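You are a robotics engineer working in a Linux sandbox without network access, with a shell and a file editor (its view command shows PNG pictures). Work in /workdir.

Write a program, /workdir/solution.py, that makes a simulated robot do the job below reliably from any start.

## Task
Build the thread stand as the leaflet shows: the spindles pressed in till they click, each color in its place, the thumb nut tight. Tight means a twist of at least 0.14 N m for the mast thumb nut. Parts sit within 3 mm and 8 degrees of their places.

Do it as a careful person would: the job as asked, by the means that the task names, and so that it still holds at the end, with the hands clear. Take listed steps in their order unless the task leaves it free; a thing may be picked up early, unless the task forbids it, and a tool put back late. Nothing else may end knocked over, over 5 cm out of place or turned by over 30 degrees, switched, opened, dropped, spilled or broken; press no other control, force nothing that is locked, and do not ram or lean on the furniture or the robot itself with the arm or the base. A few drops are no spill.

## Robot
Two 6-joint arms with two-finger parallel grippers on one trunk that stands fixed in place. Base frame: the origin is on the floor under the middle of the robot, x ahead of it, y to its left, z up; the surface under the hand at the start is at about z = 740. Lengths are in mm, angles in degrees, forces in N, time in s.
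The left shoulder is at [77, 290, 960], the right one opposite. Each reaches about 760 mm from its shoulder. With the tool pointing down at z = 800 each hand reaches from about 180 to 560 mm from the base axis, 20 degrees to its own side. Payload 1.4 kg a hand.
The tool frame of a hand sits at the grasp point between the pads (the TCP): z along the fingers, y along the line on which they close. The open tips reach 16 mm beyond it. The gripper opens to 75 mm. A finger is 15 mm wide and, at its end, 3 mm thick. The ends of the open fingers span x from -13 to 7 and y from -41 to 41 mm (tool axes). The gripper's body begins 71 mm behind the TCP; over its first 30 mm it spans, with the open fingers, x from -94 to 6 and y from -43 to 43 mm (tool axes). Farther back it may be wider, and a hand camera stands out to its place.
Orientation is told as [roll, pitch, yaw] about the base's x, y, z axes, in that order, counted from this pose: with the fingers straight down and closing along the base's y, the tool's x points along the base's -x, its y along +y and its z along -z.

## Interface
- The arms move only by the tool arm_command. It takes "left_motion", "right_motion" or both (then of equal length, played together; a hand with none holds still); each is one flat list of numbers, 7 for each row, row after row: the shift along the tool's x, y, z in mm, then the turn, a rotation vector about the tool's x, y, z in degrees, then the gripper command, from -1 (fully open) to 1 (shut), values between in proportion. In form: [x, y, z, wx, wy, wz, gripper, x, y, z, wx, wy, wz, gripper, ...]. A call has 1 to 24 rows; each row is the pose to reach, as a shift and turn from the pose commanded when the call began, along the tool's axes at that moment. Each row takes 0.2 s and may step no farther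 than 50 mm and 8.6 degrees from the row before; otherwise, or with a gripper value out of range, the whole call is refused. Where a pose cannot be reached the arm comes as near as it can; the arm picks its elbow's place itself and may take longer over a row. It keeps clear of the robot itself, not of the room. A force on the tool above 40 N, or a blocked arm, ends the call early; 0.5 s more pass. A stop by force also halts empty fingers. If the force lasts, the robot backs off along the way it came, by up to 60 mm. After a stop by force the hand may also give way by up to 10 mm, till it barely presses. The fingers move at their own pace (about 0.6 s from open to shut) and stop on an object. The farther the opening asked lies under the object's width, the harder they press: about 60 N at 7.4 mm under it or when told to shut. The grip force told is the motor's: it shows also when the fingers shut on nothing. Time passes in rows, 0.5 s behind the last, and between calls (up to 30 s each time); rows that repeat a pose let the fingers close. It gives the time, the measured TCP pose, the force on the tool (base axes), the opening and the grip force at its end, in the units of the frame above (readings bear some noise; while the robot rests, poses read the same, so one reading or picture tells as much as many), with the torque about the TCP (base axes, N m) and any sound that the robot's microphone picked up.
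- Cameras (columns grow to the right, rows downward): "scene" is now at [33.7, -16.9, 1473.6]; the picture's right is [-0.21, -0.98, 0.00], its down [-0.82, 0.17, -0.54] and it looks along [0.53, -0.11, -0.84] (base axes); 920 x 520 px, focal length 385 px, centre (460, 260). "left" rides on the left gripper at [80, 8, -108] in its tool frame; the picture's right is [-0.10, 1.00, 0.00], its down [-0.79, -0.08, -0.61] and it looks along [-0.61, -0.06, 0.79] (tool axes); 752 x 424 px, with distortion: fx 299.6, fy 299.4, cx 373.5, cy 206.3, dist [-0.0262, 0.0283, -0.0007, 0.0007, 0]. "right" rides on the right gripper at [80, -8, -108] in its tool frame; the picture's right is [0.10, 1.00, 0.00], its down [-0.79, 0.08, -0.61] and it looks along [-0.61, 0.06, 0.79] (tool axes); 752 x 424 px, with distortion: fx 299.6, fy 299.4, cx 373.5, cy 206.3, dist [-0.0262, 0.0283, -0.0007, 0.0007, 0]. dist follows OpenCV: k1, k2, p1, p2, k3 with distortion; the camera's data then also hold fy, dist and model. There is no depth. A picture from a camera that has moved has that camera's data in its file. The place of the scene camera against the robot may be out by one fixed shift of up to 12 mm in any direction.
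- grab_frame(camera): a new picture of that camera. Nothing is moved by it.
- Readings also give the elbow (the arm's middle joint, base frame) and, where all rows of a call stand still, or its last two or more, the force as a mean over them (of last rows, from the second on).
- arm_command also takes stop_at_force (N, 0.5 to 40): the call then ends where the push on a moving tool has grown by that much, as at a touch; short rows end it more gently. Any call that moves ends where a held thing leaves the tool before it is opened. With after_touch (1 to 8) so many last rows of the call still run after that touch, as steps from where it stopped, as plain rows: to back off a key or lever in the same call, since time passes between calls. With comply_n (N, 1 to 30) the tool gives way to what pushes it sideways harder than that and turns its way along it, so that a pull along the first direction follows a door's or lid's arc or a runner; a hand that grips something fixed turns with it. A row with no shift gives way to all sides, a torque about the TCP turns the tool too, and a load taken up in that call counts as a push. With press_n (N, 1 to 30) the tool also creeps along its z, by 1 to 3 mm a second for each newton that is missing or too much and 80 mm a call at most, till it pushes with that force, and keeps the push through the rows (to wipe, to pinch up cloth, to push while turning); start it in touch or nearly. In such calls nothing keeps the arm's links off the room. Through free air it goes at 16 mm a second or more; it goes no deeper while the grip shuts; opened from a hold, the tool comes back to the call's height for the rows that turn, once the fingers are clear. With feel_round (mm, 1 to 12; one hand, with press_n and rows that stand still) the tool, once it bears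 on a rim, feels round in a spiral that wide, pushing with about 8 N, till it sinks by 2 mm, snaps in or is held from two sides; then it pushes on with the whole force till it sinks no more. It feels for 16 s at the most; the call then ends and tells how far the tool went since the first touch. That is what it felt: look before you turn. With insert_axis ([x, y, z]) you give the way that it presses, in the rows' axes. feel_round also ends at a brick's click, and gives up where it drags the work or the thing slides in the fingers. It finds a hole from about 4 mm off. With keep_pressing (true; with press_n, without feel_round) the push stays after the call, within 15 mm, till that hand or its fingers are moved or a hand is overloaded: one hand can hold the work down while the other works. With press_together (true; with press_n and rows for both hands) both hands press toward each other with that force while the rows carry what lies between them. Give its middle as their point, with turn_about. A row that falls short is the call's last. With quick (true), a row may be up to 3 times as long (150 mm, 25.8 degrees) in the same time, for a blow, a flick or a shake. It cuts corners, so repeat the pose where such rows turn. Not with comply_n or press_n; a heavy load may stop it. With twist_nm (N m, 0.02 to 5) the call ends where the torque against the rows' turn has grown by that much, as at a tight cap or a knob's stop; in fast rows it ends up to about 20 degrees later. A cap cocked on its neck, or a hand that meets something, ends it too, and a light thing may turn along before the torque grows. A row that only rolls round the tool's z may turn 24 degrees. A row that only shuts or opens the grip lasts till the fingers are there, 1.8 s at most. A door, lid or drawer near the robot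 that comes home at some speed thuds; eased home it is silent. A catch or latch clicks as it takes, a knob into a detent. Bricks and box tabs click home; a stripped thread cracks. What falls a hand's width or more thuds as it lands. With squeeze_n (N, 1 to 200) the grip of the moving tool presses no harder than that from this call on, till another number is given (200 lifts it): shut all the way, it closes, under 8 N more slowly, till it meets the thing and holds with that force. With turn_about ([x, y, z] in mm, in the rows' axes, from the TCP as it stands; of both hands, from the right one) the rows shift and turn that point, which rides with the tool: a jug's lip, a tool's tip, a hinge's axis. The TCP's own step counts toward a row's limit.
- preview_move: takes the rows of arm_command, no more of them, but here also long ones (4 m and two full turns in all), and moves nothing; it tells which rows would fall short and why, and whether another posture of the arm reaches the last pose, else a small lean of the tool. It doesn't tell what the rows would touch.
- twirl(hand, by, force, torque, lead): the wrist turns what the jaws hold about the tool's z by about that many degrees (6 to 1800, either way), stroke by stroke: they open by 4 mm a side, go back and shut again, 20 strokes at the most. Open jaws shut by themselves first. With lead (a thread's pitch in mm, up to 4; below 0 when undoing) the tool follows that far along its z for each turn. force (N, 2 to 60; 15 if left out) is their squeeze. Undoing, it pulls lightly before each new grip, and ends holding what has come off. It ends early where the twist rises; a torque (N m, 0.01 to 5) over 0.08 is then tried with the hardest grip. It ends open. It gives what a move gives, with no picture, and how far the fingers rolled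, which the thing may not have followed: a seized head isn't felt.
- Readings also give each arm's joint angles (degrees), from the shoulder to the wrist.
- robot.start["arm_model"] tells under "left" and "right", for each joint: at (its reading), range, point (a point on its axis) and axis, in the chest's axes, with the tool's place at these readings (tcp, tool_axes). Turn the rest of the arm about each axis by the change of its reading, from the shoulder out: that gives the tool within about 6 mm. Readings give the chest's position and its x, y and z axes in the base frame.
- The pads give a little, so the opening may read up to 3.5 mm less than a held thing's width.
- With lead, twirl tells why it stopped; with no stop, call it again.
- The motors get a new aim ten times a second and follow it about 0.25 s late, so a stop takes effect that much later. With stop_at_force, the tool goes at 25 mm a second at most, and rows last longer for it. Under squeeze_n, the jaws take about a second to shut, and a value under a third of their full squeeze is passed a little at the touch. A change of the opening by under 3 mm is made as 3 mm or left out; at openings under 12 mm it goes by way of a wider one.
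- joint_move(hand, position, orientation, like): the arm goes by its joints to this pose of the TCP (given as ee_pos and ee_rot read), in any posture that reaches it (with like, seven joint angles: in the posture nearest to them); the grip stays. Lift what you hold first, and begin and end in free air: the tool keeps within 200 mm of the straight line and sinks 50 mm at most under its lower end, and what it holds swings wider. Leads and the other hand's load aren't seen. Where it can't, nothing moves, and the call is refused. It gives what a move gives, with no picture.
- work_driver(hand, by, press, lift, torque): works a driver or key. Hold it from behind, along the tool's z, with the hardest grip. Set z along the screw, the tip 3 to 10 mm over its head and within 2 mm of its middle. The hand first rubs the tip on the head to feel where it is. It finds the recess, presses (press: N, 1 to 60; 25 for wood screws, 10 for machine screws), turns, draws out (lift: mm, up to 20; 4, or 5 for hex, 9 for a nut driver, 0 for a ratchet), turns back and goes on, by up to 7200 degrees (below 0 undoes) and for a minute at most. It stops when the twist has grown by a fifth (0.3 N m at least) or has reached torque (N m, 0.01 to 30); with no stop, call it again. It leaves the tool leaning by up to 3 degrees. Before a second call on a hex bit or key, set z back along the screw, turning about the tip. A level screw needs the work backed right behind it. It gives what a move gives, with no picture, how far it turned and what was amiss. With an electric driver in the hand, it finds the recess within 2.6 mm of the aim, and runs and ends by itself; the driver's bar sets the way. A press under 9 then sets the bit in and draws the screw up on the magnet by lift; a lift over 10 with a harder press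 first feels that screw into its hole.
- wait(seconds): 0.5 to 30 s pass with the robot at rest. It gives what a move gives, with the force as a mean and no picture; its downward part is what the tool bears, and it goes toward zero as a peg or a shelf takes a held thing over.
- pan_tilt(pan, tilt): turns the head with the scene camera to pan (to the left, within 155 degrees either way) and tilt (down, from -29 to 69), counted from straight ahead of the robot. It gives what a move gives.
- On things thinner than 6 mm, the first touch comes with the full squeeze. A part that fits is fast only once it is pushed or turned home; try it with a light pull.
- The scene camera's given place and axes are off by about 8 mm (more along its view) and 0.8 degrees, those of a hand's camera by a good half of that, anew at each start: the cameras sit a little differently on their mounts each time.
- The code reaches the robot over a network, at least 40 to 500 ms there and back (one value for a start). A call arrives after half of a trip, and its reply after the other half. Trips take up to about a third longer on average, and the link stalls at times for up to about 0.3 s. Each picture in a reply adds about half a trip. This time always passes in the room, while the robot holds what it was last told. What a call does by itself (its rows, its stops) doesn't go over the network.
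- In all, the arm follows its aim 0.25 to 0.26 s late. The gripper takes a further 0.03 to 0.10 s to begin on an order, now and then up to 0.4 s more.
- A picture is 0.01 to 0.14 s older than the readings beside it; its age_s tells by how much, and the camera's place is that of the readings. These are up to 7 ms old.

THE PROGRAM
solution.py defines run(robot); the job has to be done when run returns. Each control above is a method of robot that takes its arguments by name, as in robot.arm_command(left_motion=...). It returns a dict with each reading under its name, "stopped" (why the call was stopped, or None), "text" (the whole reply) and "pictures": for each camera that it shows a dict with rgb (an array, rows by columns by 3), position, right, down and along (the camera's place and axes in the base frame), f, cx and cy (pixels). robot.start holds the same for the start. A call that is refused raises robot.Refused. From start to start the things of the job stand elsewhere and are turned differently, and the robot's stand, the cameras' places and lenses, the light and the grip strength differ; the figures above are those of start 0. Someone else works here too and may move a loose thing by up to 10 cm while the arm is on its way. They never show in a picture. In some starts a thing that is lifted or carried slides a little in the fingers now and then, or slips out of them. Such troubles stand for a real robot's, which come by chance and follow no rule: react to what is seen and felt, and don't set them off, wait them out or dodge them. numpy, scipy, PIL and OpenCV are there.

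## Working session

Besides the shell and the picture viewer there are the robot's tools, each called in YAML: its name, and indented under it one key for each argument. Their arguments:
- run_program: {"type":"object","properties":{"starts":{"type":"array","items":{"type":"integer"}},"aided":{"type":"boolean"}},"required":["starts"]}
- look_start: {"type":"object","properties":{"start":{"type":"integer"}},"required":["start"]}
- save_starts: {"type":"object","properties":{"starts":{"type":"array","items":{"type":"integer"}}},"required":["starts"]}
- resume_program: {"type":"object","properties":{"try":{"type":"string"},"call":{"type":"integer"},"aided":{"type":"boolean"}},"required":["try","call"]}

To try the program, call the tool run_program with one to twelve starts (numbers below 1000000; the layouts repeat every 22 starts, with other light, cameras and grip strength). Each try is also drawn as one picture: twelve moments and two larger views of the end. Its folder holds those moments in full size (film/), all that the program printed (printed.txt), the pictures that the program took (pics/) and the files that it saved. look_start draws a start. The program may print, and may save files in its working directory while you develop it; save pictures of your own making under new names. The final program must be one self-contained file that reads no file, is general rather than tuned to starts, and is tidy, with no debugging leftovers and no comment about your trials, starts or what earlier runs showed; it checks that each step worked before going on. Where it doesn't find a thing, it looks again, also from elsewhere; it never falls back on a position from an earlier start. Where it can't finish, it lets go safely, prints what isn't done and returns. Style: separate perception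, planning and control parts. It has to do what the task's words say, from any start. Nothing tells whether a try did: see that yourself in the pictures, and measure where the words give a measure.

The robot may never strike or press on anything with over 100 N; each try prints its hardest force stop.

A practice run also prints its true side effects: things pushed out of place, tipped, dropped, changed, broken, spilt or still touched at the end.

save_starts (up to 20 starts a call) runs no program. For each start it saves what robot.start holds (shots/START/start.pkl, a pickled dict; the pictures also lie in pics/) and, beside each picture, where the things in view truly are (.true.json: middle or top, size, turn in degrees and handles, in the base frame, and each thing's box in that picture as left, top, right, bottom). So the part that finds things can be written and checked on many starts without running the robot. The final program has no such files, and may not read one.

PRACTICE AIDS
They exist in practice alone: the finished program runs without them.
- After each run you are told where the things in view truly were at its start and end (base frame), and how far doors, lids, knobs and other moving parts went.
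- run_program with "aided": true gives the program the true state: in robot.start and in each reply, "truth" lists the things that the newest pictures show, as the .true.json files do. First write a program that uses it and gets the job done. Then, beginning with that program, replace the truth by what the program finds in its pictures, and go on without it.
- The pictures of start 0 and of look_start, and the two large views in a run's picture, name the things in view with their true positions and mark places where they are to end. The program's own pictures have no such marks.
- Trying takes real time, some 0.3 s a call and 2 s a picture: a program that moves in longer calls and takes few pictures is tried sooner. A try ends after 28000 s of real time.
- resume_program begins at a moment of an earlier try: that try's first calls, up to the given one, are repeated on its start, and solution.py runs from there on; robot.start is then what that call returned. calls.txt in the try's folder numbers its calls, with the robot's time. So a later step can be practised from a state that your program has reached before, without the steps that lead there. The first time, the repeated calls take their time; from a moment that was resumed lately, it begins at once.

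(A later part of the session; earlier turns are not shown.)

```bash
cd /workdir && cat src/g_planning.py
```

```text
import copy
import numpy as np
from scipy.sparse.csgraph import dijkstra
from a_geometry import *
from c_things import *
from f_world import *

# ======================================================================== planning

BACK_OFF = 50.0
LIFT = 30.0
REGRIP_COST = 7.0
PINCH_OPENING = 24.0


def backed(tools, distance):
    """The tools drawn back and upward from what lies between their fingers."""
    closing = tools[..., :3, 1]
    upward = unit(Z - closing[..., 2:] * closing)
    return shifted(tools, distance * unit(upward - axis_of(tools)))


def opening_for(kind, grip):
    return float(min(2 * round(grip.width / 2 + kind.play), FULL_OPENING))


def forearm_gaps(arm, postures, obstacles):
    joints = apply(arm.calibration.robot_base, arm.chain.forward(postures)[1])
    points = np.concatenate([np.linspace(joints[:, 2], joints[:, 3], 8), joints[None, :, 4]])
    return np.array([shape.distance(apply(inverse(T), points)).min(0) - FOREARM_RADIUS for shape, T, _ in obstacles])


def posture_costs(arm, world, tools, without, least_slack):
    q = arm.postures_for(tools)
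    slack = arm.chain.slack(q)
    cost = (np.maximum(14 - slack, 0) / 7) ** 2 + ((q[:, 4] - 90) / 45) ** 2 + (q[:, 5] / 100) ** 2 + (q[:, 0] / 50) ** 4
    cost[slack < least_slack] = np.inf
    free = np.isfinite(cost)
    if free.any():
        cost[free] += np.where(forearm_gaps(arm, q[free], world.obstacles(arm, *without)).min(0) > 5, 0, np.inf)
    return cost


def crowding_costs(shape, poses, world, without, room=0.0):
    """What it costs for the shape to be at each of the poses; it may come close to the supports."""
    cost = np.zeros(len(poses))
    for other, where, doubt in [(*support, None) for support in world.supports()] + world.obstacles(*without):
        free = np.isfinite(cost)
        gaps = shape.gaps(poses[free], other, where, room + (1.0 if doubt is None else 10 + doubt)) - room
        if doubt is None:
            cost[free] += np.where(gaps > 0.2, 0, np.inf)
        else:
            cost[free] += np.where(gaps > 1 + doubt / 4, (np.maximum(10 + doubt - gaps, 0) / 7) ** 2, np.inf)
    return cost


def holding_costs(arm, world, part, T, tools, openings, rise, least_slack):
    """What it costs for the arm to be at each tool pose by the part at T, to raise it, and to back off from it."""
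    without = [part, *world.arms]
    stations = [tools, backed(tools, BACK_OFF), shifted(tools, rise * Z), backed(tools, 20), shifted(tools, rise / 2 * Z)]
    cost = np.zeros(len(tools))
    for station in stations[:3]:
        free = np.isfinite(cost)
        if free.any():
            cost[free] = np.maximum(cost[free], posture_costs(arm, world, station[free], without, least_slack))
    for opening in np.unique(openings):
        hand = hand_shape(arm.side, opening)
        chosen = np.flatnonzero(np.isfinite(cost) & (openings == opening))
        crowding = np.zeros(len(chosen))
        for i, station in enumerate(stations):
            free = np.isfinite(crowding)
            poses = station[chosen[free]]
            here = crowding_costs(hand, poses, world, without)
            if i in (0, 1, 3) and part is not arm.held:
                here[hand.gaps(poses, part.shape, T, 1.0) < 0.2] = np.inf
            crowding[free] = np.maximum(crowding[free], here)
        cost[chosen] += crowding
    return cost


class Access:
    """For each of a part's grips, what it costs an arm to take the part at T, or to leave it there, and the tool's pose."""

    def __init__(self, arm, world, part, T, taking, wanted=True, rise=LIFT, least_slack=1.5):
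        kind = part.kind
        tools = T @ kind.turns @ np.array([grip.closing if taking else grip.holding for grip in kind.grips])[:, None]
        openings = np.broadcast_to([[opening_for(kind, grip)] for grip in kind.grips], tools.shape[:2])
        outward = unit((place_of(T) - arm.shoulder) * (1, 1, 0))
        tried = (axis_of(tools)[..., 2] < 0.2) & (tools[..., :3, 0] @ unit(outward + Z) < 0.3) & np.c_[wanted]
        costs = np.full(tried.shape, np.inf)
        costs[tried] = holding_costs(arm, world, part, T, tools[tried], openings[tried], rise, least_slack)
        self.arm, self.T, self.costs = arm, T, costs.min(1)
        self.usable = np.isfinite(self.costs)
        self.tools = tools[np.arange(len(tools)), costs.argmin(1)]


class Transfer:
    """Picking a part up and putting it down, with one arm and one grip."""

    def __init__(self, part, pick, place, final):
        costs = pick.costs + place.costs + [grip.cost + 3 * part.shunned.count(grip) for grip in part.kind.grips]
        best = costs.argmin()
        self.arm, self.grip, self.cost, self.final = pick.arm, part.kind.grips[best], costs[best], final
        self.tool_on_part, self.goal = inverse(pick.T) @ pick.tools[best], place.T


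def free_spots(world, part, arm):
    """Places on a level support, handy for the arm, that have room for the part and the hand."""
    xs, ys = grid(range(300, 521, 20), range(-400, 401, 20))
    points = apply(arm.calibration.robot_base, np.c_[xs, ys, 0 * xs])
    points[:, 2] = [support_level(point) for point in points]
    room = np.abs(BOARD_PLAN.distance(points)) + 25
    for shape, T, doubt in [(BEARERS, np.eye(4), 0), (RACK, np.eye(4), 0), *world.obstacles(part, *world.arms)]:
        room = np.minimum(room, shape.distance(apply(inverse(T), points + 12 * Z)) - doubt)
    reach = norm((points - arm.shoulder)[:, :2])
    costs = (np.maximum(part.shape.radius + 70 - room, 0) / 15) ** 2 + ((reach - 400) / 50) ** 2
    costs += norm(points - part.middle) / 200
    spots = []
    for point in points[np.argsort(costs)]:
        if len(spots) < 3 and all(norm(point - spot) > 110 for spot in spots):
            spots.append(point)
    return spots


def plan_staging(world, part, places=(), limit=np.inf):
    """The best transfer to a free spot, given the accesses to the goal; None unless all in all it costs under limit."""
    kind, best = part.kind, None
    handy = np.array([grip.cost < 1 for grip in kind.grips])
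    picks = [Access(arm, world, part, part.T, True) for arm in world.arms]
    for tilt, last_tilt in kind.rests.items():
        azimuths = [0] if tilt == 0 and kind.round else range(0, 360, 30)
        for pick in (pick for pick in picks if pick.usable.any()):
            for spot in free_spots(world, part, pick.arm)[:3 if len(azimuths) == 1 else 2]:
                for azimuth in azimuths:
                    rest, lying = kind.resting(spot, tilt, azimuth), kind.resting(spot, last_tilt, azimuth)
                    first = Transfer(part, pick, Access(pick.arm, world, part, rest, False, pick.usable), False)
                    if first.cost + REGRIP_COST >= limit:
                        continue
                    again = [Access(arm, world, part, lying, True, kind.sound) for arm in world.arms]
                    onward = [Transfer(part, *pair, True).cost for pair in zip(again, places)]
                    onward += [3 * REGRIP_COST + access.costs[handy].min() for access in again] + [9 * REGRIP_COST]
                    if first.cost + REGRIP_COST + min(onward) < limit:
                        best, limit = first, first.cost + REGRIP_COST + min(onward)
        if best and limit < 9 * REGRIP_COST:
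            break
    return best


def plan_transfer(world, part, goal, rise):
    """The first transfer on the cheapest way to bring the part to its goal, or None."""
    places = [Access(arm, world, part, goal, False, part.kind.sound, rise, 4.0) for arm in world.arms]
    direct = min((Transfer(part, Access(place.arm, world, part, part.T, True, place.usable), place, True)
                  for place in places), key=lambda transfer: transfer.cost)
    is_good = direct.cost < (1.5 if part.kind.round else 4) * REGRIP_COST
    staging = None if is_good else plan_staging(world, part, places, direct.cost)
    return staging or (direct if np.isfinite(direct.cost) else None)


def stays_handy(world, part, stand):
    """Whether a hand could still take the part well with all of the stand (shapes and poses) built."""
    later = copy.copy(world)
    later.fixtures = world.fixtures + stand
    later.parts = [other for other in world.parts if other.kind is part.kind]
    return any(Access(arm, later, part, part.T, True, part.kind.sound).costs.min() < 4 for arm in world.arms)


def plan_placing(arm, world, goal, rise):
    """The best of the goal's like poses for the part as it now lies in the hand, or None."""
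    part = arm.held
    goals = goal @ part.kind.turns
    openings = np.full(len(goals), arm.release_opening)
    costs = holding_costs(arm, world, part, goal, goals @ inverse(arm.in_hand), openings, rise, 1.5)
    return goals[costs.argmin()] if np.isfinite(costs.min()) else None


def plan_parting(arm, world, is_urgent):
    """A pose at a free spot in which the arm can leave what it holds: at rest or, if need be, low over it; or None."""
    part, azimuths = arm.held, range(0, 360, 30)
    spots = free_spots(world, part, arm)
    goals = [part.kind.resting(spot, tilt, azimuth) for tilt in part.kind.rests for spot in spots
             for azimuth in azimuths[:1 if part.kind.round and not tilt else None]]
    goals += [part.kind.lying(spot + height * Z, turn_about(Z, azimuth) @ axes_of(part.T))
              for height in (0, 10, 25) for spot in spots for azimuth in azimuths if is_urgent]
    return next((goal for goal in goals if plan_placing(arm, world, goal, LIFT) is not None), None)


def plan_strokes(world, nut):
    """An arm, and the grip and the turns about the nut's axis with which it can best turn the nut clockwise."""
    plans, without = [], [nut, *world.arms]
    for arm in world.arms:
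        angles = bearing(place_of(nut.T) - arm.shoulder) + steps(90, 3)[::-1]
        for tilt in (45, 50, 55, 60, 65, 70):
            grip = Grip(over_tips(4.5, 7, tilt), 28, 7, tilt)
            tools = pose(turn_about(Z, angles), place_of(nut.T)) @ grip.holding
            costs = posture_costs(arm, world, tools, without, 7.0)
            costs += crowding_costs(hand_shape(arm.side, opening_for(NUT, grip)), tools, world, without)
            free = np.flatnonzero(np.isfinite(costs))
            run = max(np.split(free, np.flatnonzero(np.diff(free) > 1) + 1), key=len)
            while len(run) > 38:
                run = run[1:] if costs[run[0]] > costs[run[-1]] else run[:-1]
            if len(run) > 8:
                plans.append((tilt / 5 - len(run), arm, grip, angles[run[0]], angles[run[-1]]))
    return min(plans, key=lambda plan: plan[0])[1:] if plans else None


def plan_pinch(world, bar, goal):
    """An arm and a tool pose at which its fingers shut on one of the bar's outer wires, with the bar at goal; or None."""
    grips = [Grip((-48, y, 4), 2.5, 8, tilt, lean, cost=tilt_cost(tilt, 55) + (lean / 20) ** 2)
             for y in (-75, 75) for tilt in range(30, 71, 10) for lean in (-15, 0, 15)]
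    tools = goal @ np.array([grip.holding for grip in grips])
    plans = [(cost + grip.cost, arm, tool) for arm in world.arms for grip, tool, cost in
             zip(grips, tools, holding_costs(arm, world, bar, goal, tools, np.full(len(tools), PINCH_OPENING), 0.0, 3.0))]
    cost, arm, tool = min(plans, key=lambda plan: plan[0])
    return (arm, tool) if np.isfinite(cost) else None


def plan_lookout(arm, world, target, subjects=(), sights=(), elevation=55.0, distance=200.0):
    """Tool poses from which the camera sees the target well, from other sides than sights; each after its cost."""
    azimuths, tilts, dips, distances = grid(bearing(target - arm.shoulder) + steps(75, 15), range(0, 76, 15), (12, 24),
                                            (180, 225, 290, 360))
    tools = tool_pose(np.zeros(3), azimuths, tilts)
    cameras = tools @ arm.mount
    lines = (axes_of(cameras) @ turn_about(X, dips))[..., 2]
    eyes = target - distances[:, None] * lines
    tools = shifted(tools, eyes - place_of(cameras))
    costs = posture_costs(arm, world, tools, (), 4.0) + np.abs(distances - distance) / 50
    costs += ((90 - angle_between(lines, -Z) - elevation) / 25) ** 2
    for sight in sights:
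        costs += (np.maximum(np.abs(angle_between(lines, sight) - 90) - 35, 0) / 12) ** 2
    for probe in target + 8 * np.r_[np.eye(3), -np.eye(3)[:2]]:
        hidden = [shape.hides(apply(inverse(T), probe), apply(inverse(T), eyes))
                  for shape, T in world.occluders(*subjects) + world.grippers(arm)]
        costs += 1.5 * np.any(hidden, 0)
    free = np.isfinite(costs)
    costs[free] += crowding_costs(arm.shape, tools[free], world, [arm], room=12.0)
    return [(costs[i], arm, tools[i]) for i in np.flatnonzero(np.isfinite(costs))]


def plan_route(arm, world, goal):
    """Postures that lead the arm, and what it holds, to the goal posture clear of everything; or None."""
    routes = (route_with_room(arm, world, goal, *room) for room in ((20, 50, 0.2), (14, 15, 0.12), (7, 5, 0.05)))
    return next((route for route in routes if route), None)


def route_with_room(arm, world, goal, room, headroom, slope):
    """A route that keeps room mm from things and headroom more over the supports; from its ends it gains that by the slope."""
    start = arm.posture
    bodies = [(arm.shape, np.eye(4))] + ([(arm.held.shape, arm.in_hand)] if arm.held else [])
    obstacles = [(*support, headroom) for support in world.supports()[:2]] + world.obstacles(arm, arm.held)

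    def gaps(postures):
        tools = arm.tools_at(postures)
        return np.r_[[shape.gaps(tools @ offset, other, where, room + doubt) - doubt
                      for shape, offset in bodies for other, where, doubt in obstacles],
                     forearm_gaps(arm, postures, obstacles)]

    end_gaps, end_tools = gaps(np.array([start, goal])), arm.tools_at(np.array([start, goal]))

    def is_clear(postures):
        apart = np.maximum(norm(place_of(arm.tools_at(postures))[:, None] - place_of(end_tools)) - 15, 0)
        needed = np.minimum((end_gaps[:, None] - 1.5 + slope * apart).min(-1), room - 0.1)
        return (gaps(postures) >= needed).all(0)

    def is_open(a, b):
        return is_clear(np.linspace(a, b, int(np.abs(b - a).max() / 2) + 3)).all()

    if is_open(start, goal):
        return [start, goal]
    ends = [shifted(T, up * Z + back * way) for T in end_tools for way in (unit((arm.shoulder - place_of(T)) * (1, 1, 0)), -axis_of(T))
            for up, back in ((50, 0), (90, 30), (150, 80), (25, 60), (90, 140), (220, 140))]
    random = np.random.default_rng(room)
    scattered = np.linspace(start, goal, 40) + random.normal(size=(40, 6)) * (12, 18, 18, 20, 15, 25) - (0, 15, 0, 0, 0, 0)
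    nodes = np.unique(np.r_[arm.postures_for(np.array(ends)), scattered], axis=0)
    nodes = nodes[arm.chain.slack(nodes) > 1]
    nodes = np.r_[[start, goal], nodes[is_clear(nodes)]]
    lengths = norm((nodes[:, None] - nodes) * (1, 1, 0.8, 0.5, 0.5, 0.3)) + 8
    checked = set()
    for _ in range(120):
        distances, before = dijkstra(lengths, directed=False, indices=1, return_predecessors=True)
        if not np.isfinite(distances[0]):
            break
        route = [0]
        while route[-1] != 1:
            route.append(before[route[-1]])
        blocked = next((leg for leg in zip(route, route[1:]) if leg not in checked and not is_open(*nodes[list(leg)])), None)
        if blocked is None:
            return list(nodes[route])
        checked.update(zip(route, route[1:route.index(blocked[1])]))
        lengths[blocked] = lengths[blocked[::-1]] = 0
    return None
```

```bash
cd /workdir && cat src/c_things.py src/h_control.py
```

```text
from functools import lru_cache
import numpy as np
from a_geometry import *
from c_shapes import *

# ======================================================================== the gripper and the kit

FULL_OPENING = 75.0
FOREARM_RADIUS = 55.0
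FOREARM = Shape().rod((0, 0, -40), (0, 0, 290), FOREARM_RADIUS)


def camera_mount(side):
    along, right = unit([-0.6093, -0.06 * side, 0.7906]), unit([-0.0977 * side, 0.9952, 0])
    down = unit(np.cross(along, right))
    return pose(np.c_[np.cross(down, along), down, along], (81.2, 7.3 * side, -107.9))


def finger_outline(opening):
    """The edges of the fingers that the hand's camera sees clearly, in the tool's frame."""
    corners = np.array([(8.4, 22.3, -48), (7.3, 7.8, -10.7), (7.6, 2.85, 15.8), (7.6, 0, 15.8), (-6, 0, 14.8),
                        (-43.6, 1.8, -30)]) + opening / 2 * Y
    return Shape().outline(corners, closed=False).outline(corners * (1, -1, 1), closed=False)


@lru_cache(None)
def gripper_shape(opening):
    """The fingers and the gripper's body, in the tool's frame."""
    sections = [((-6, 7.5), 3, 15.7), ((-27.5, 7.5), 8, -10.5), ((-64, 8.5), 25, -54)]
    shape = Shape()
    for side in (-1, 1):
        for pair in zip(sections, sections[1:]):
            shape.hull([(x, side * (opening / 2 + y), z) for xs, thick, z in pair for x in xs for y in (0, thick)])
    shape.block((-94, 9), (-opening / 2 - 26, opening / 2 + 26), (-75, -54))
    return shape.block((-94, 9), (-46, 46), (-100, -66))


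@lru_cache(None)
def hand_shape(side, opening):
    """All that moves with the tool and may hit things, with some room to spare round the camera and the wrist."""
    shape, mount = Shape(), camera_mount(side)
    for corners in gripper_shape(opening).corners:
        shape.hull(corners)
    shape.block((-12, 12), (-12, 12), (-26, -1), mount).rod((-20, 0, -135), apply(mount, -14 * Z), 8)
    return shape.rod((-44, 0, -100), (-44, 0, -140), 40).rod((-44, 0, -135), (-44, 0, -200), 88)


# The world's frame lies on the parts board, under the middle of the base as it is laid out;
# x points away from the robot. The base's own frame starts out the same.
TABLE = -11.0
BOARD_X, BOARD_Y = (-76.3, 183.0), (-359.7, 359.7)
RACK_SEATS = [at(-31.5, y, 16.0) for y in (168.0, 210.0, 252.0)]
MAST_ON_BEARERS = pose(turn_about(X, 90), (133.5, 290.5, 14.0))
BAR_ON_BEARERS = at(153.0, -200.0, 8.0)

SPINDLE_SEATS = [at(-25.5, y, 18.0) for y in (75.0, 0.0, -75.0)]
BOBBIN_SEAT, PIN_TOP = at(38.5, -80.0, 22.0), 39.5
MAST_SEAT, SOCKET_TOP = at(38.5, 0.0, 10.0), 40.0
SPINDLE_FOOT, SPINDLE_TOP, COLLAR, FLANGE = -14.0, 74.0, 4.0, 4.0
MAST_SHOULDER, TENON_TOP, STUD_TOP, BAR_THICKNESS = 191.0, 198.0, 211.0, 8.0
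THREAD_START = 5.5  # how far above the bar the nut takes on the thread


def base_shape():
    shape = Shape().box((-56.5, 18.2), (-109.8, 109.8), (2.7, 18)).box((18.2, 56), (-109.8, 109.8), (2.7, 9.7))
    for seat in SPINDLE_SEATS:
        shape.rim(4.25, 18, seat[:2, 3])
    shape.box((25.6, 51.4), (-12.9, 12.9), (9.7, SOCKET_TOP)).rectangle((32.1, 44.9), (-6.4, 6.4), SOCKET_TOP)
    pin = BOBBIN_SEAT[:2, 3]
    return shape.frustum((7.8, 9.7), (7.8, 22), pin).frustum((2.65, 22), (2.65, PIN_TOP), pin)


def bar_shape():
    shape = Shape().box((-9, 9), (-88, 88), (0, BAR_THICKNESS)).rectangle((-4.35, 4.35), (-4.35, 4.35), BAR_THICKNESS)
    for root, eye in ((75, 75), (-12, 0), (-75, -75)):
        shape.rod((-9, root, 4), (-59, eye, 4), 1.3).rod((-64, eye, 2.8), (-64, eye, 5.2), 6.2)
        shape.rim(6, 4.5, (-64, eye)).rim(4, 4.5, (-64, eye))
    return shape


BASE = base_shape()
BOARD = Shape().box(BOARD_X, BOARD_Y, (TABLE, -0.2), foot=False).box((-43.4, -19.4), (150.2, 270.1), (0, 15.8))
BOARD_PLAN = Shape().block(BOARD_X, BOARD_Y, (-999, 999))
RACK = Shape().block((-43.4, -19.4), (150.2, 270.1), (0, 15.8))
BEARERS = Shape()
for bearer_xs, bearer_y in (((118, 149), 245), ((118, 149), 135), ((125, 168), -155), ((125, 168), -245)):
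    BEARERS.block(bearer_xs, (bearer_y - 3.5, bearer_y + 3.5), (0, 8))
TABLE_TOP = Shape().block((-900, 900), (-1200, 1200), (TABLE - 100, TABLE))
BEYOND_TABLE = Shape().block((-500, 600), (630, 900), (TABLE, 220)).block((-500, 600), (720, 900), (TABLE, 370))
TRUNK = Shape().block((-200, 60), (-50, 50), (700, 1400)).block((-200, 176), (-420, 420), (860, 893))  # in the robot's frame


def support_level(point):
    on_board = BOARD_X[0] < point[0] < BOARD_X[1] and BOARD_Y[0] < point[1] < BOARD_Y[1]
    return 0.0 if on_board else TABLE


class Grip:
    """A way to hold a part: the point on it that lies depth beyond the TCP, and the tool's angles in the part's frame.

    With a twist, the part turns till it lies flat on the pads. A makeshift grip only serves to move it to a handier place.
    """

    def __init__(self, point, width, depth, tilt, lean=0.0, azimuth=0.0, twist=0.0, cost=0.0, makeshift=False):
        R = turn_about(Z, azimuth) @ turn_about(X, lean) @ turn_about(-Y, tilt) @ DOWN
        self.holding = pose(R, point) @ at(0, 0, -depth)
        self.closing = pose(turn_about(Z, twist)) @ self.holding
        self.width, self.cost, self.makeshift = width, cost, makeshift


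def over_tips(height, depth, tilt):
    """The point on a part's axis at which a grip keeps the fingertips at this height."""
    return Z * (height + (15.7 - depth) * abs(np.cos(np.radians(tilt))) + 7.5 * abs(np.sin(np.radians(tilt))))


def tilt_cost(tilt, best=35):
    return ((tilt - best) / 25) ** 2 if 0 <= tilt <= 70 else 4.0


class Kind:
    """A sort of part.

    play is the room that the open fingers leave it on each side; wobble, the degrees by which it may lie askew on the
    pads; slack, the mm and degrees by which it may be off when seated. entries are the heights above its seat at which
    it meets an opening, and touch is the force that feels it into them. rests maps the tilts at which it may be set down
    to the tilts at which it then lies. shades bounds the logarithm of its brightness over that of the table.
    symmetry counts the turns about its axis that leave it the same.
    """

    def __init__(self, name, shape, grips, squeeze, play, wobble, slack, entries, rests, touch=2.5, shades=(-3, 3),
                 symmetry=36):
        self.name, self.shape, self.grips, self.squeeze, self.play = name, shape, grips, squeeze, play
        self.wobble, self.slack, self.rests, self.shades = wobble, slack, rests, shades
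        self.entries, self.entry, self.touch = entries, entries[0], touch
        self.sound = np.array([not grip.makeshift for grip in grips])
        self.round = symmetry > 4
        self.turns = pose(turn_about(Z, np.arange(symmetry) * 360 / symmetry))

    def like(self, goal, T):
        """Of the poses in which such a part looks as it does at goal, the one nearest to T."""
        if self.round:
            return pose(swing(axis_of(T), axis_of(goal)) @ axes_of(T), place_of(goal))
        goals = goal @ self.turns
        return goals[norm(difference(goals, T)[:, 3:]).argmin()]

    def lying(self, point, R):
        """The pose of such a part, turned by R, on a level support at point."""
        lowest = (self.shape.samples @ R.T)[:, 2].min()
        return pose(R, np.array(point, float) - (R @ self.shape.middle) * (1, 1, 0) - lowest * Z)

    def resting(self, point, tilt, azimuth):
        return self.lying(point, turn_about(Z, azimuth) @ turn_about(Y, tilt))

    def usual_rests(self):
        """The poses in which such a part mostly lies, round the origin."""
        tilt = min(self.rests)
        return [self.resting(np.zeros(3), tilt, azimuth) for azimuth in range(0, 1 if self.round and not tilt else 360, 6)]


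# The logarithms of red over green and of green over blue.
TINTS = {"red": (1.0, 0.05), "yellow": (0.18, 1.0), "blue": (-0.35, -0.5), "purple": (0.35, -0.6), None: (0.0, 0.02)}
COLOURS = ("red", "yellow", "blue")
LOW_TILTS, ALL_TILTS = range(0, 66, 5), range(-170, 181, 10)
STEEP_TILTS = [tilt for tilt in ALL_TILTS if tilt not in LOW_TILTS]

BOBBIN = Kind(
    "bobbin",
    Shape().frustum((10.25, 0), (10.25, 1)).frustum((9.8, 1), (9.8, 10.6), rims=(False, False))
    .frustum((10.25, 10.6), (10.25, 11.6)).rim(3.1, 0).rim(3.1, 11.6),
    [Grip(over_tips(1, 11, tilt), 20.5, 11, tilt, cost=tilt_cost(tilt, 25)) for tilt in LOW_TILTS]
    + [Grip(5.8 * Z, 20.5, 9, tilt, cost=4) for tilt in ALL_TILTS],
    squeeze=20, play=7, wobble=2, slack=(0.3, 0.5), entries=[PIN_TOP - BOBBIN_SEAT[2, 3]], rests={0: 0, 25: 0, 90: 90})
NUT = Kind(
    "thumb nut",
    Shape().frustum((7, 0), (7, 5)).frustum((14.4, 5), (14.4, 14), rims=(True, False))
    .frustum((14.4, 14), (13.6, 15), rims=(False, True)).rim(3.9, 15).rim(3.9, 0),
    [Grip(over_tips(2, 10, tilt), 28, 10, tilt, cost=tilt_cost(tilt)) for tilt in LOW_TILTS]
    + [Grip(10 * Z, 28, depth, tilt, cost=4, makeshift=True) for tilt in ALL_TILTS for depth in (6, 12.5)],
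    squeeze=25, play=7, wobble=2, slack=((0.3, 0.3, 3), 1), rests={0: 0, 20: 0, 90: 90}, shades=(-4, -0.65),
    entries=[STUD_TOP - MAST_SHOULDER - BAR_THICKNESS - THREAD_START], touch=1.5)
HOLDER = Kind(
    "cone holder",
    Shape().frustum((21, 0), (21, FLANGE)).frustum((11.25, FLANGE), (9.85, 26.3), rims=(True, False))
    .frustum((9.85, 26.3), (8.5, 28.6), rims=(False, True)).rim(5.1, 28.6).rim(5.1, 0),
    [Grip(over_tips(height, depth, tilt), 21, depth, tilt, cost=tilt_cost(tilt) + cost)
     for tilt in LOW_TILTS for height, depth, cost in ((7, 6, 0), (13, 10, 2))]
    + [Grip(19 * Z, 21, 8, tilt, cost=3, makeshift=True) for tilt in ALL_TILTS]
    + [Grip(height * Z, 21, depth, tilt, lean, cost=(abs(lean) / 25) ** 2 + depth / 2, makeshift=True)
       for tilt in range(20, 90, 3) for lean in (-45, -35, -20, 0, 20, 35, 45) for height, depth in ((21, 9), (23, 13))],
    squeeze=20, play=6, wobble=1.5, slack=(0.4, 0.5), entries=[SPINDLE_TOP - COLLAR], rests={0: 0, 28: 0, 115: 115},
    touch=2.0, shades=(-0.15, 3))
CONE = Kind(
    "cone",
    Shape().frustum((22.1, 4.3), (16.6, 54), rims=(True, False)).frustum((16.6, 54), (15, 57), rims=(False, True))
    .frustum((9.7, 57), (9.7, 62)).rim(7.3, 62).frustum((14.5, 0), (14.5, 4.3), rims=(True, False)).rim(12, 0),
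    [Grip(height * Z, 45 - 0.22 * height, 4, tilt, cost=tilt_cost(tilt)) for tilt in [*LOW_TILTS, *STEEP_TILTS]
     for height in (30, 40)],
    squeeze=25, play=8, wobble=2.5, slack=(1, 2), entries=[SPINDLE_TOP - COLLAR - FLANGE], rests={0: 0, 96.3: 96.3})
SPINDLE = Kind(
    "spindle",
    Shape().frustum((4, -12.7), (4, 0)).frustum((8, 0), (8, COLLAR)).frustum((4, COLLAR), (4, 72), rims=(True, False))
    .frustum((4, 72), (2.2, SPINDLE_TOP), rims=(False, True)),
    [Grip(height * Z, 8, 4, tilt, cost=tilt_cost(tilt) + cost) for tilt in range(15, 66, 5)
     for height, cost in ((38, 0), (52, 0.5))]
    + [Grip(height * Z, 8, depth, tilt, cost=tilt_cost(tilt) + depth / 2) for tilt in range(55, 71, 3)
       for height in (26, 38) for depth in (11, 13)]
    + [Grip(30 * Z, 8, 12.5, tilt, cost=4, makeshift=True) for tilt in ALL_TILTS],
    squeeze=60, play=8, wobble=0.7, slack=(0, 0), entries=[-SPINDLE_FOOT], rests={93: 93})
MAST = Kind(
    "mast",
    Shape().box((-6, 6), (-6, 6), (1, MAST_SHOULDER)).box((-4, 4), (-4, 4), (MAST_SHOULDER, TENON_TOP))
    .frustum((2.9, TENON_TOP), (2.9, STUD_TOP)),
    [Grip(height * Z, 12, depth, tilt, twist=twist,
          cost=((tilt - 60) / 40) ** 2 + (twist / 25) ** 2 + abs(height - 95) / 40 + (depth - 5) / 8)
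     for tilt in range(50, 131, 10) for height in (75, 95, 112, 130) for depth in (5, 10, 12)
     for twist in (-36, -30, -24, -12, 0, 12, 24, 30, 36)],
    squeeze=60, play=9, wobble=0.5, slack=(0.2, (0.6, 0.6, 1.5)), entries=[SOCKET_TOP - MAST_SEAT[2, 3]], rests={90: 90},
    symmetry=4)
BAR = Kind(
    "guide bar",
    bar_shape(),
    [Grip((-24, -8.4, 4), 2.5, depth, tilt, lean, azimuth=-13.5, cost=tilt_cost(tilt, 40) + (lean / 30) ** 2 + cost)
     for tilt in LOW_TILTS for lean in steps(40, 10) for depth, cost in ((8, 0), (13, 3))],
    squeeze=50, play=8, wobble=3, slack=(0.3, (0.7, 0.7, 2.5)), rests={0: 0}, shades=(-0.15, 3), symmetry=1,
    entries=[STUD_TOP - MAST_SHOULDER, TENON_TOP - MAST_SHOULDER], touch=1.5)

FINISHED_STAND = [(MAST.shape, MAST_SEAT), (BAR.shape, MAST_SEAT @ at(0, 0, MAST_SHOULDER)),
                  *((kind.shape, seat @ at(0, 0, z)) for seat in SPINDLE_SEATS for kind, z in ((SPINDLE, 0), (CONE, COLLAR + FLANGE)))]
import numpy as np
from scipy.spatial.transform import Rotation
from a_geometry import *
from b_kinematics import *
from c_things import *
from d_fitting import *
from e_calibration import *
from f_world import *

# ======================================================================== control: the arms


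class Link:
    """The robot's controls, its latest readings, and what its microphone picked up."""

    def __init__(self, robot):
        self.robot, self.readings, self.arms, self.heard = robot, robot.start, [], []

    def call(self, name, **arguments):
        try:
            reply = getattr(self.robot, name)(**arguments)
        except self.robot.Refused as refusal:
            raise Mishap(f"{name} was refused: {refusal}")
        self.heard += [line for line in reply["text"].splitlines() if line.startswith("heard")]
        if "left_ee_pos" in reply:
            self.readings = reply
            for arm in self.arms:
                arm.update()
        return reply

    def view(self, camera):
        return View(self.call("grab_frame", camera=camera)["pictures"][camera])


class Head:
    """The camera on the robot's head, and its pose in the world's frame."""

    def __init__(self, link, camera):
        self.link, self.camera = link, camera

    def view(self):
        """A picture with the arms masked out."""
        view = self.link.view("scene")
        view.camera = self.camera
        for arm in self.link.arms:
            for body in arm.bodies:
                view.blocked |= view.silhouette(*body, grow=8)
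        return view


class Arm:
    """One arm with its gripper and camera. Poses are true poses in the world's frame, but for the reading and the aim."""

    STIFFNESS = np.array([80, 80, 80, 10, 10, 10.0])  # of the joints, in N m per radian

    def __init__(self, link, name):
        self.link, self.name = link, name
        self.side = 1 if name == "left" else -1
        self.chain, self.mount = Chain(self.side), camera_mount(self.side)
        self.held, self.in_hand, self.as_gripped, self.held_width = None, None, None, 0.0
        self.release_opening = FULL_OPENING
        self.aim, self.grip = self._reading(), -1.0
        self.calibration = Calibration(self.chain, np.eye(4), self.chain.solve(self.aim))
        self.update()
        link.arms.append(self)

    def read(self, key):
        return np.array(self.link.readings[f"{self.name}_{key}"], float)

    def _reading(self):
        return pose(Rotation.from_euler("xyz", self.read("ee_rot"), degrees=True).as_matrix() @ DOWN, self.read("ee_pos"))

    def update(self):
        self.reading, self.opening = self._reading(), float(self.read("grip_width"))
        self.posture = self.chain.nearest(self.reading)
        self.calibration.follow(self.posture)
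        self.tool = self.calibration.true_pose(self.reading)
        if self.held:
            self.held.T = self.tool @ self.in_hand

    def hold(self, part, in_hand):
        self.held, self.in_hand, self.as_gripped, self.held_width = part, in_hand, in_hand, self.opening
        self.update()

    def check_hold(self):
        if self.held and self.opening < self.held_width / 3:
            part, self.held = self.held, None
            part.lose()
            raise Mishap(f"the {part.name} slipped out of the {self.name} hand")

    @property
    def shape(self):
        return hand_shape(self.side, round(self.opening))

    @property
    def bodies(self):
        """The hand and the forearm: their shapes and poses."""
        elbow, wrist = apply(self.calibration.robot_base, self.chain.forward(self.posture)[1][2:4])
        return [(self.shape, self.tool), (FOREARM, pose(swing(Z, wrist - elbow), elbow))]

    @property
    def shoulder(self):
        return apply(self.calibration.robot_base, self.chain.points[0])

    def postures_for(self, tools):
        return self.chain.solve(self.calibration.reading_for(tools, rounds=2))

    def tools_at(self, postures):
        return nudged(self.calibration.robot_base @ self.chain.forward(postures)[0], self.calibration.error(postures))

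    def view(self):
        """A picture from the hand's camera, with the gripper masked out."""
        view = self.link.view(self.name)
        view.camera = self.tool @ self.mount
        view.blocked |= view.silhouette(gripper_shape(round(self.opening)), self.tool, grow=3)
        return view

    def play(self, aims, **options):
        """Sends the arm through these aims, one row each. Gives the reason if it was stopped on the way."""
        aims = self.chain.forward(self.chain.nearest(np.asarray(aims)))[0]
        for first in range(0, len(aims), 24):
            stopped = self._send(inverse(self.aim) @ aims[first:first + 24], **options)
            self.aim = aims[first:first + 24][-1]
            if stopped:
                if self.held:
                    self._send(pose(p=np.zeros((4, 3))))  # fingers that have lost their hold shut meanwhile
                self.jump(self.reading)
            self.check_hold()
            if stopped:
                return stopped
        return None

    def _send(self, rows, **options):
        rows = np.c_[place_of(rows), turn_of(axes_of(rows)), np.full(len(rows), self.grip)]
        return self.link.call("arm_command", **{self.name + "_motion": rows.ravel().tolist()}, **options)["stopped"]

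    def must_play(self, aims, **options):
        stopped = self.play(aims, **options)
        if stopped:
            raise Mishap(f"the {self.name} arm was stopped: {stopped}")

    def jump(self, reading):
        """Goes by the joints to a reading, which also makes the commanded pose known exactly."""
        q = self.chain.nearest(reading)
        reading = self.chain.forward(q)[0]
        angles = Rotation.from_matrix(axes_of(reading) @ DOWN).as_euler("xyz", degrees=True)
        reply = self.link.call("joint_move", hand=self.name, position=place_of(reading).tolist(),
                               orientation=angles.tolist(), like=[q[0], q[1], 0.0, *q[2:]])
        self.aim = self.reading if reply["stopped"] else reading

    def follow(self, route):
        """Goes through the postures after the first, straight in the joints."""
        start = self.chain.nearest(self.aim)
        for end in route[1:]:
            way = self.chain.forward(np.linspace(start, end, 21))[0]
            moves = difference(way[1:], way[:-1])
            length = 20 * max(norm(moves[:, :3]).max() / 40, norm(moves[:, 3:]).max() / 7.5)
            pieces = int(length / 14) + 1
            shares = np.concatenate([(piece + eased(length / pieces)) / pieces for piece in range(pieces)])
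            for postures in np.split(start + np.outer(shares, end - start), pieces):
                self.must_play(self.chain.forward(postures)[0])
            start = end

    def nudge(self, twist, pace=8.0):
        """Moves the aim by a twist in the robot's axes, in rows of pace mm at most."""
        shares = eased(max(norm(twist[:3]), 4 * norm(twist[3:])) / pace)
        self.must_play(nudged(self.aim, np.outer(shares, twist)))

    def glide(self, T, pace=8.0):
        """Sends the tool straight to T."""
        self.nudge(difference(self.calibration.reading_for(T), self.aim), pace)

    def relax(self):
        """Takes the push off what the hand touches."""
        self.nudge(difference(self.reading, self.aim), pace=5.0)

    @property
    def lead(self):
        """The pose that fine moves go by: that of the held part, else that of the tool."""
        return self.held.T if self.held else self.tool

    def correct(self, twist, pace=3.0):
        """Moves the aim by as much as should give the lead this twist."""
        target = moved(self.tool, twist, place_of(self.lead))
        self.nudge(difference(self.calibration.reading_for(target), self.reading), pace)

    def shift(self, by, pace=8.0):
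        self.correct(np.r_[by, 0, 0, 0], pace)

    def settle(self, T, across=0.6, along=2.0, tries=6):
        """Corrects the aim till the lead is at T."""
        for _ in range(tries):
            miss = difference(T, self.lead)
            if norm(miss[:2]) < across and abs(miss[2]) < along and norm(miss[3:]) < 0.8:
                break
            self.correct(miss * (0.8, 0.8, 0.6, 0.7, 0.7, 0.7))

    def loaded(self, aims, forces):
        """The aims at which the soft joints push with these forces while the lead stays where the given aims have it."""
        q = self.chain.nearest(aims)
        T, points, axes = self.chain.forward(q)
        levers = np.cross(axes, place_of(T @ inverse(self.tool) @ self.lead)[..., None, :] - points) / 1000
        torques = (levers * (forces @ axes_of(self.calibration.robot_base))[..., None, :]).sum(-1)
        return self.chain.forward(q + np.degrees(torques / self.STIFFNESS))[0]

    def open_to(self, opening, then=()):
        self.grip = float(np.clip(1 - 2 * opening / FULL_OPENING, -1, 1))
        self.must_play([self.aim, *then])

    def close(self, force, then=()):
        self.grip = 1.0
        self.must_play([self.aim, self.aim, *then], squeeze_n=force)

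    def close_and_twist(self, force, aims, torque):
        """Grips and goes through the aims. Tells whether the torque against their turn grew to this."""
        self.grip = 1.0
        return "torque" in (self.play([self.aim, self.aim, *aims], squeeze_n=force, twist_nm=torque) or "")
```

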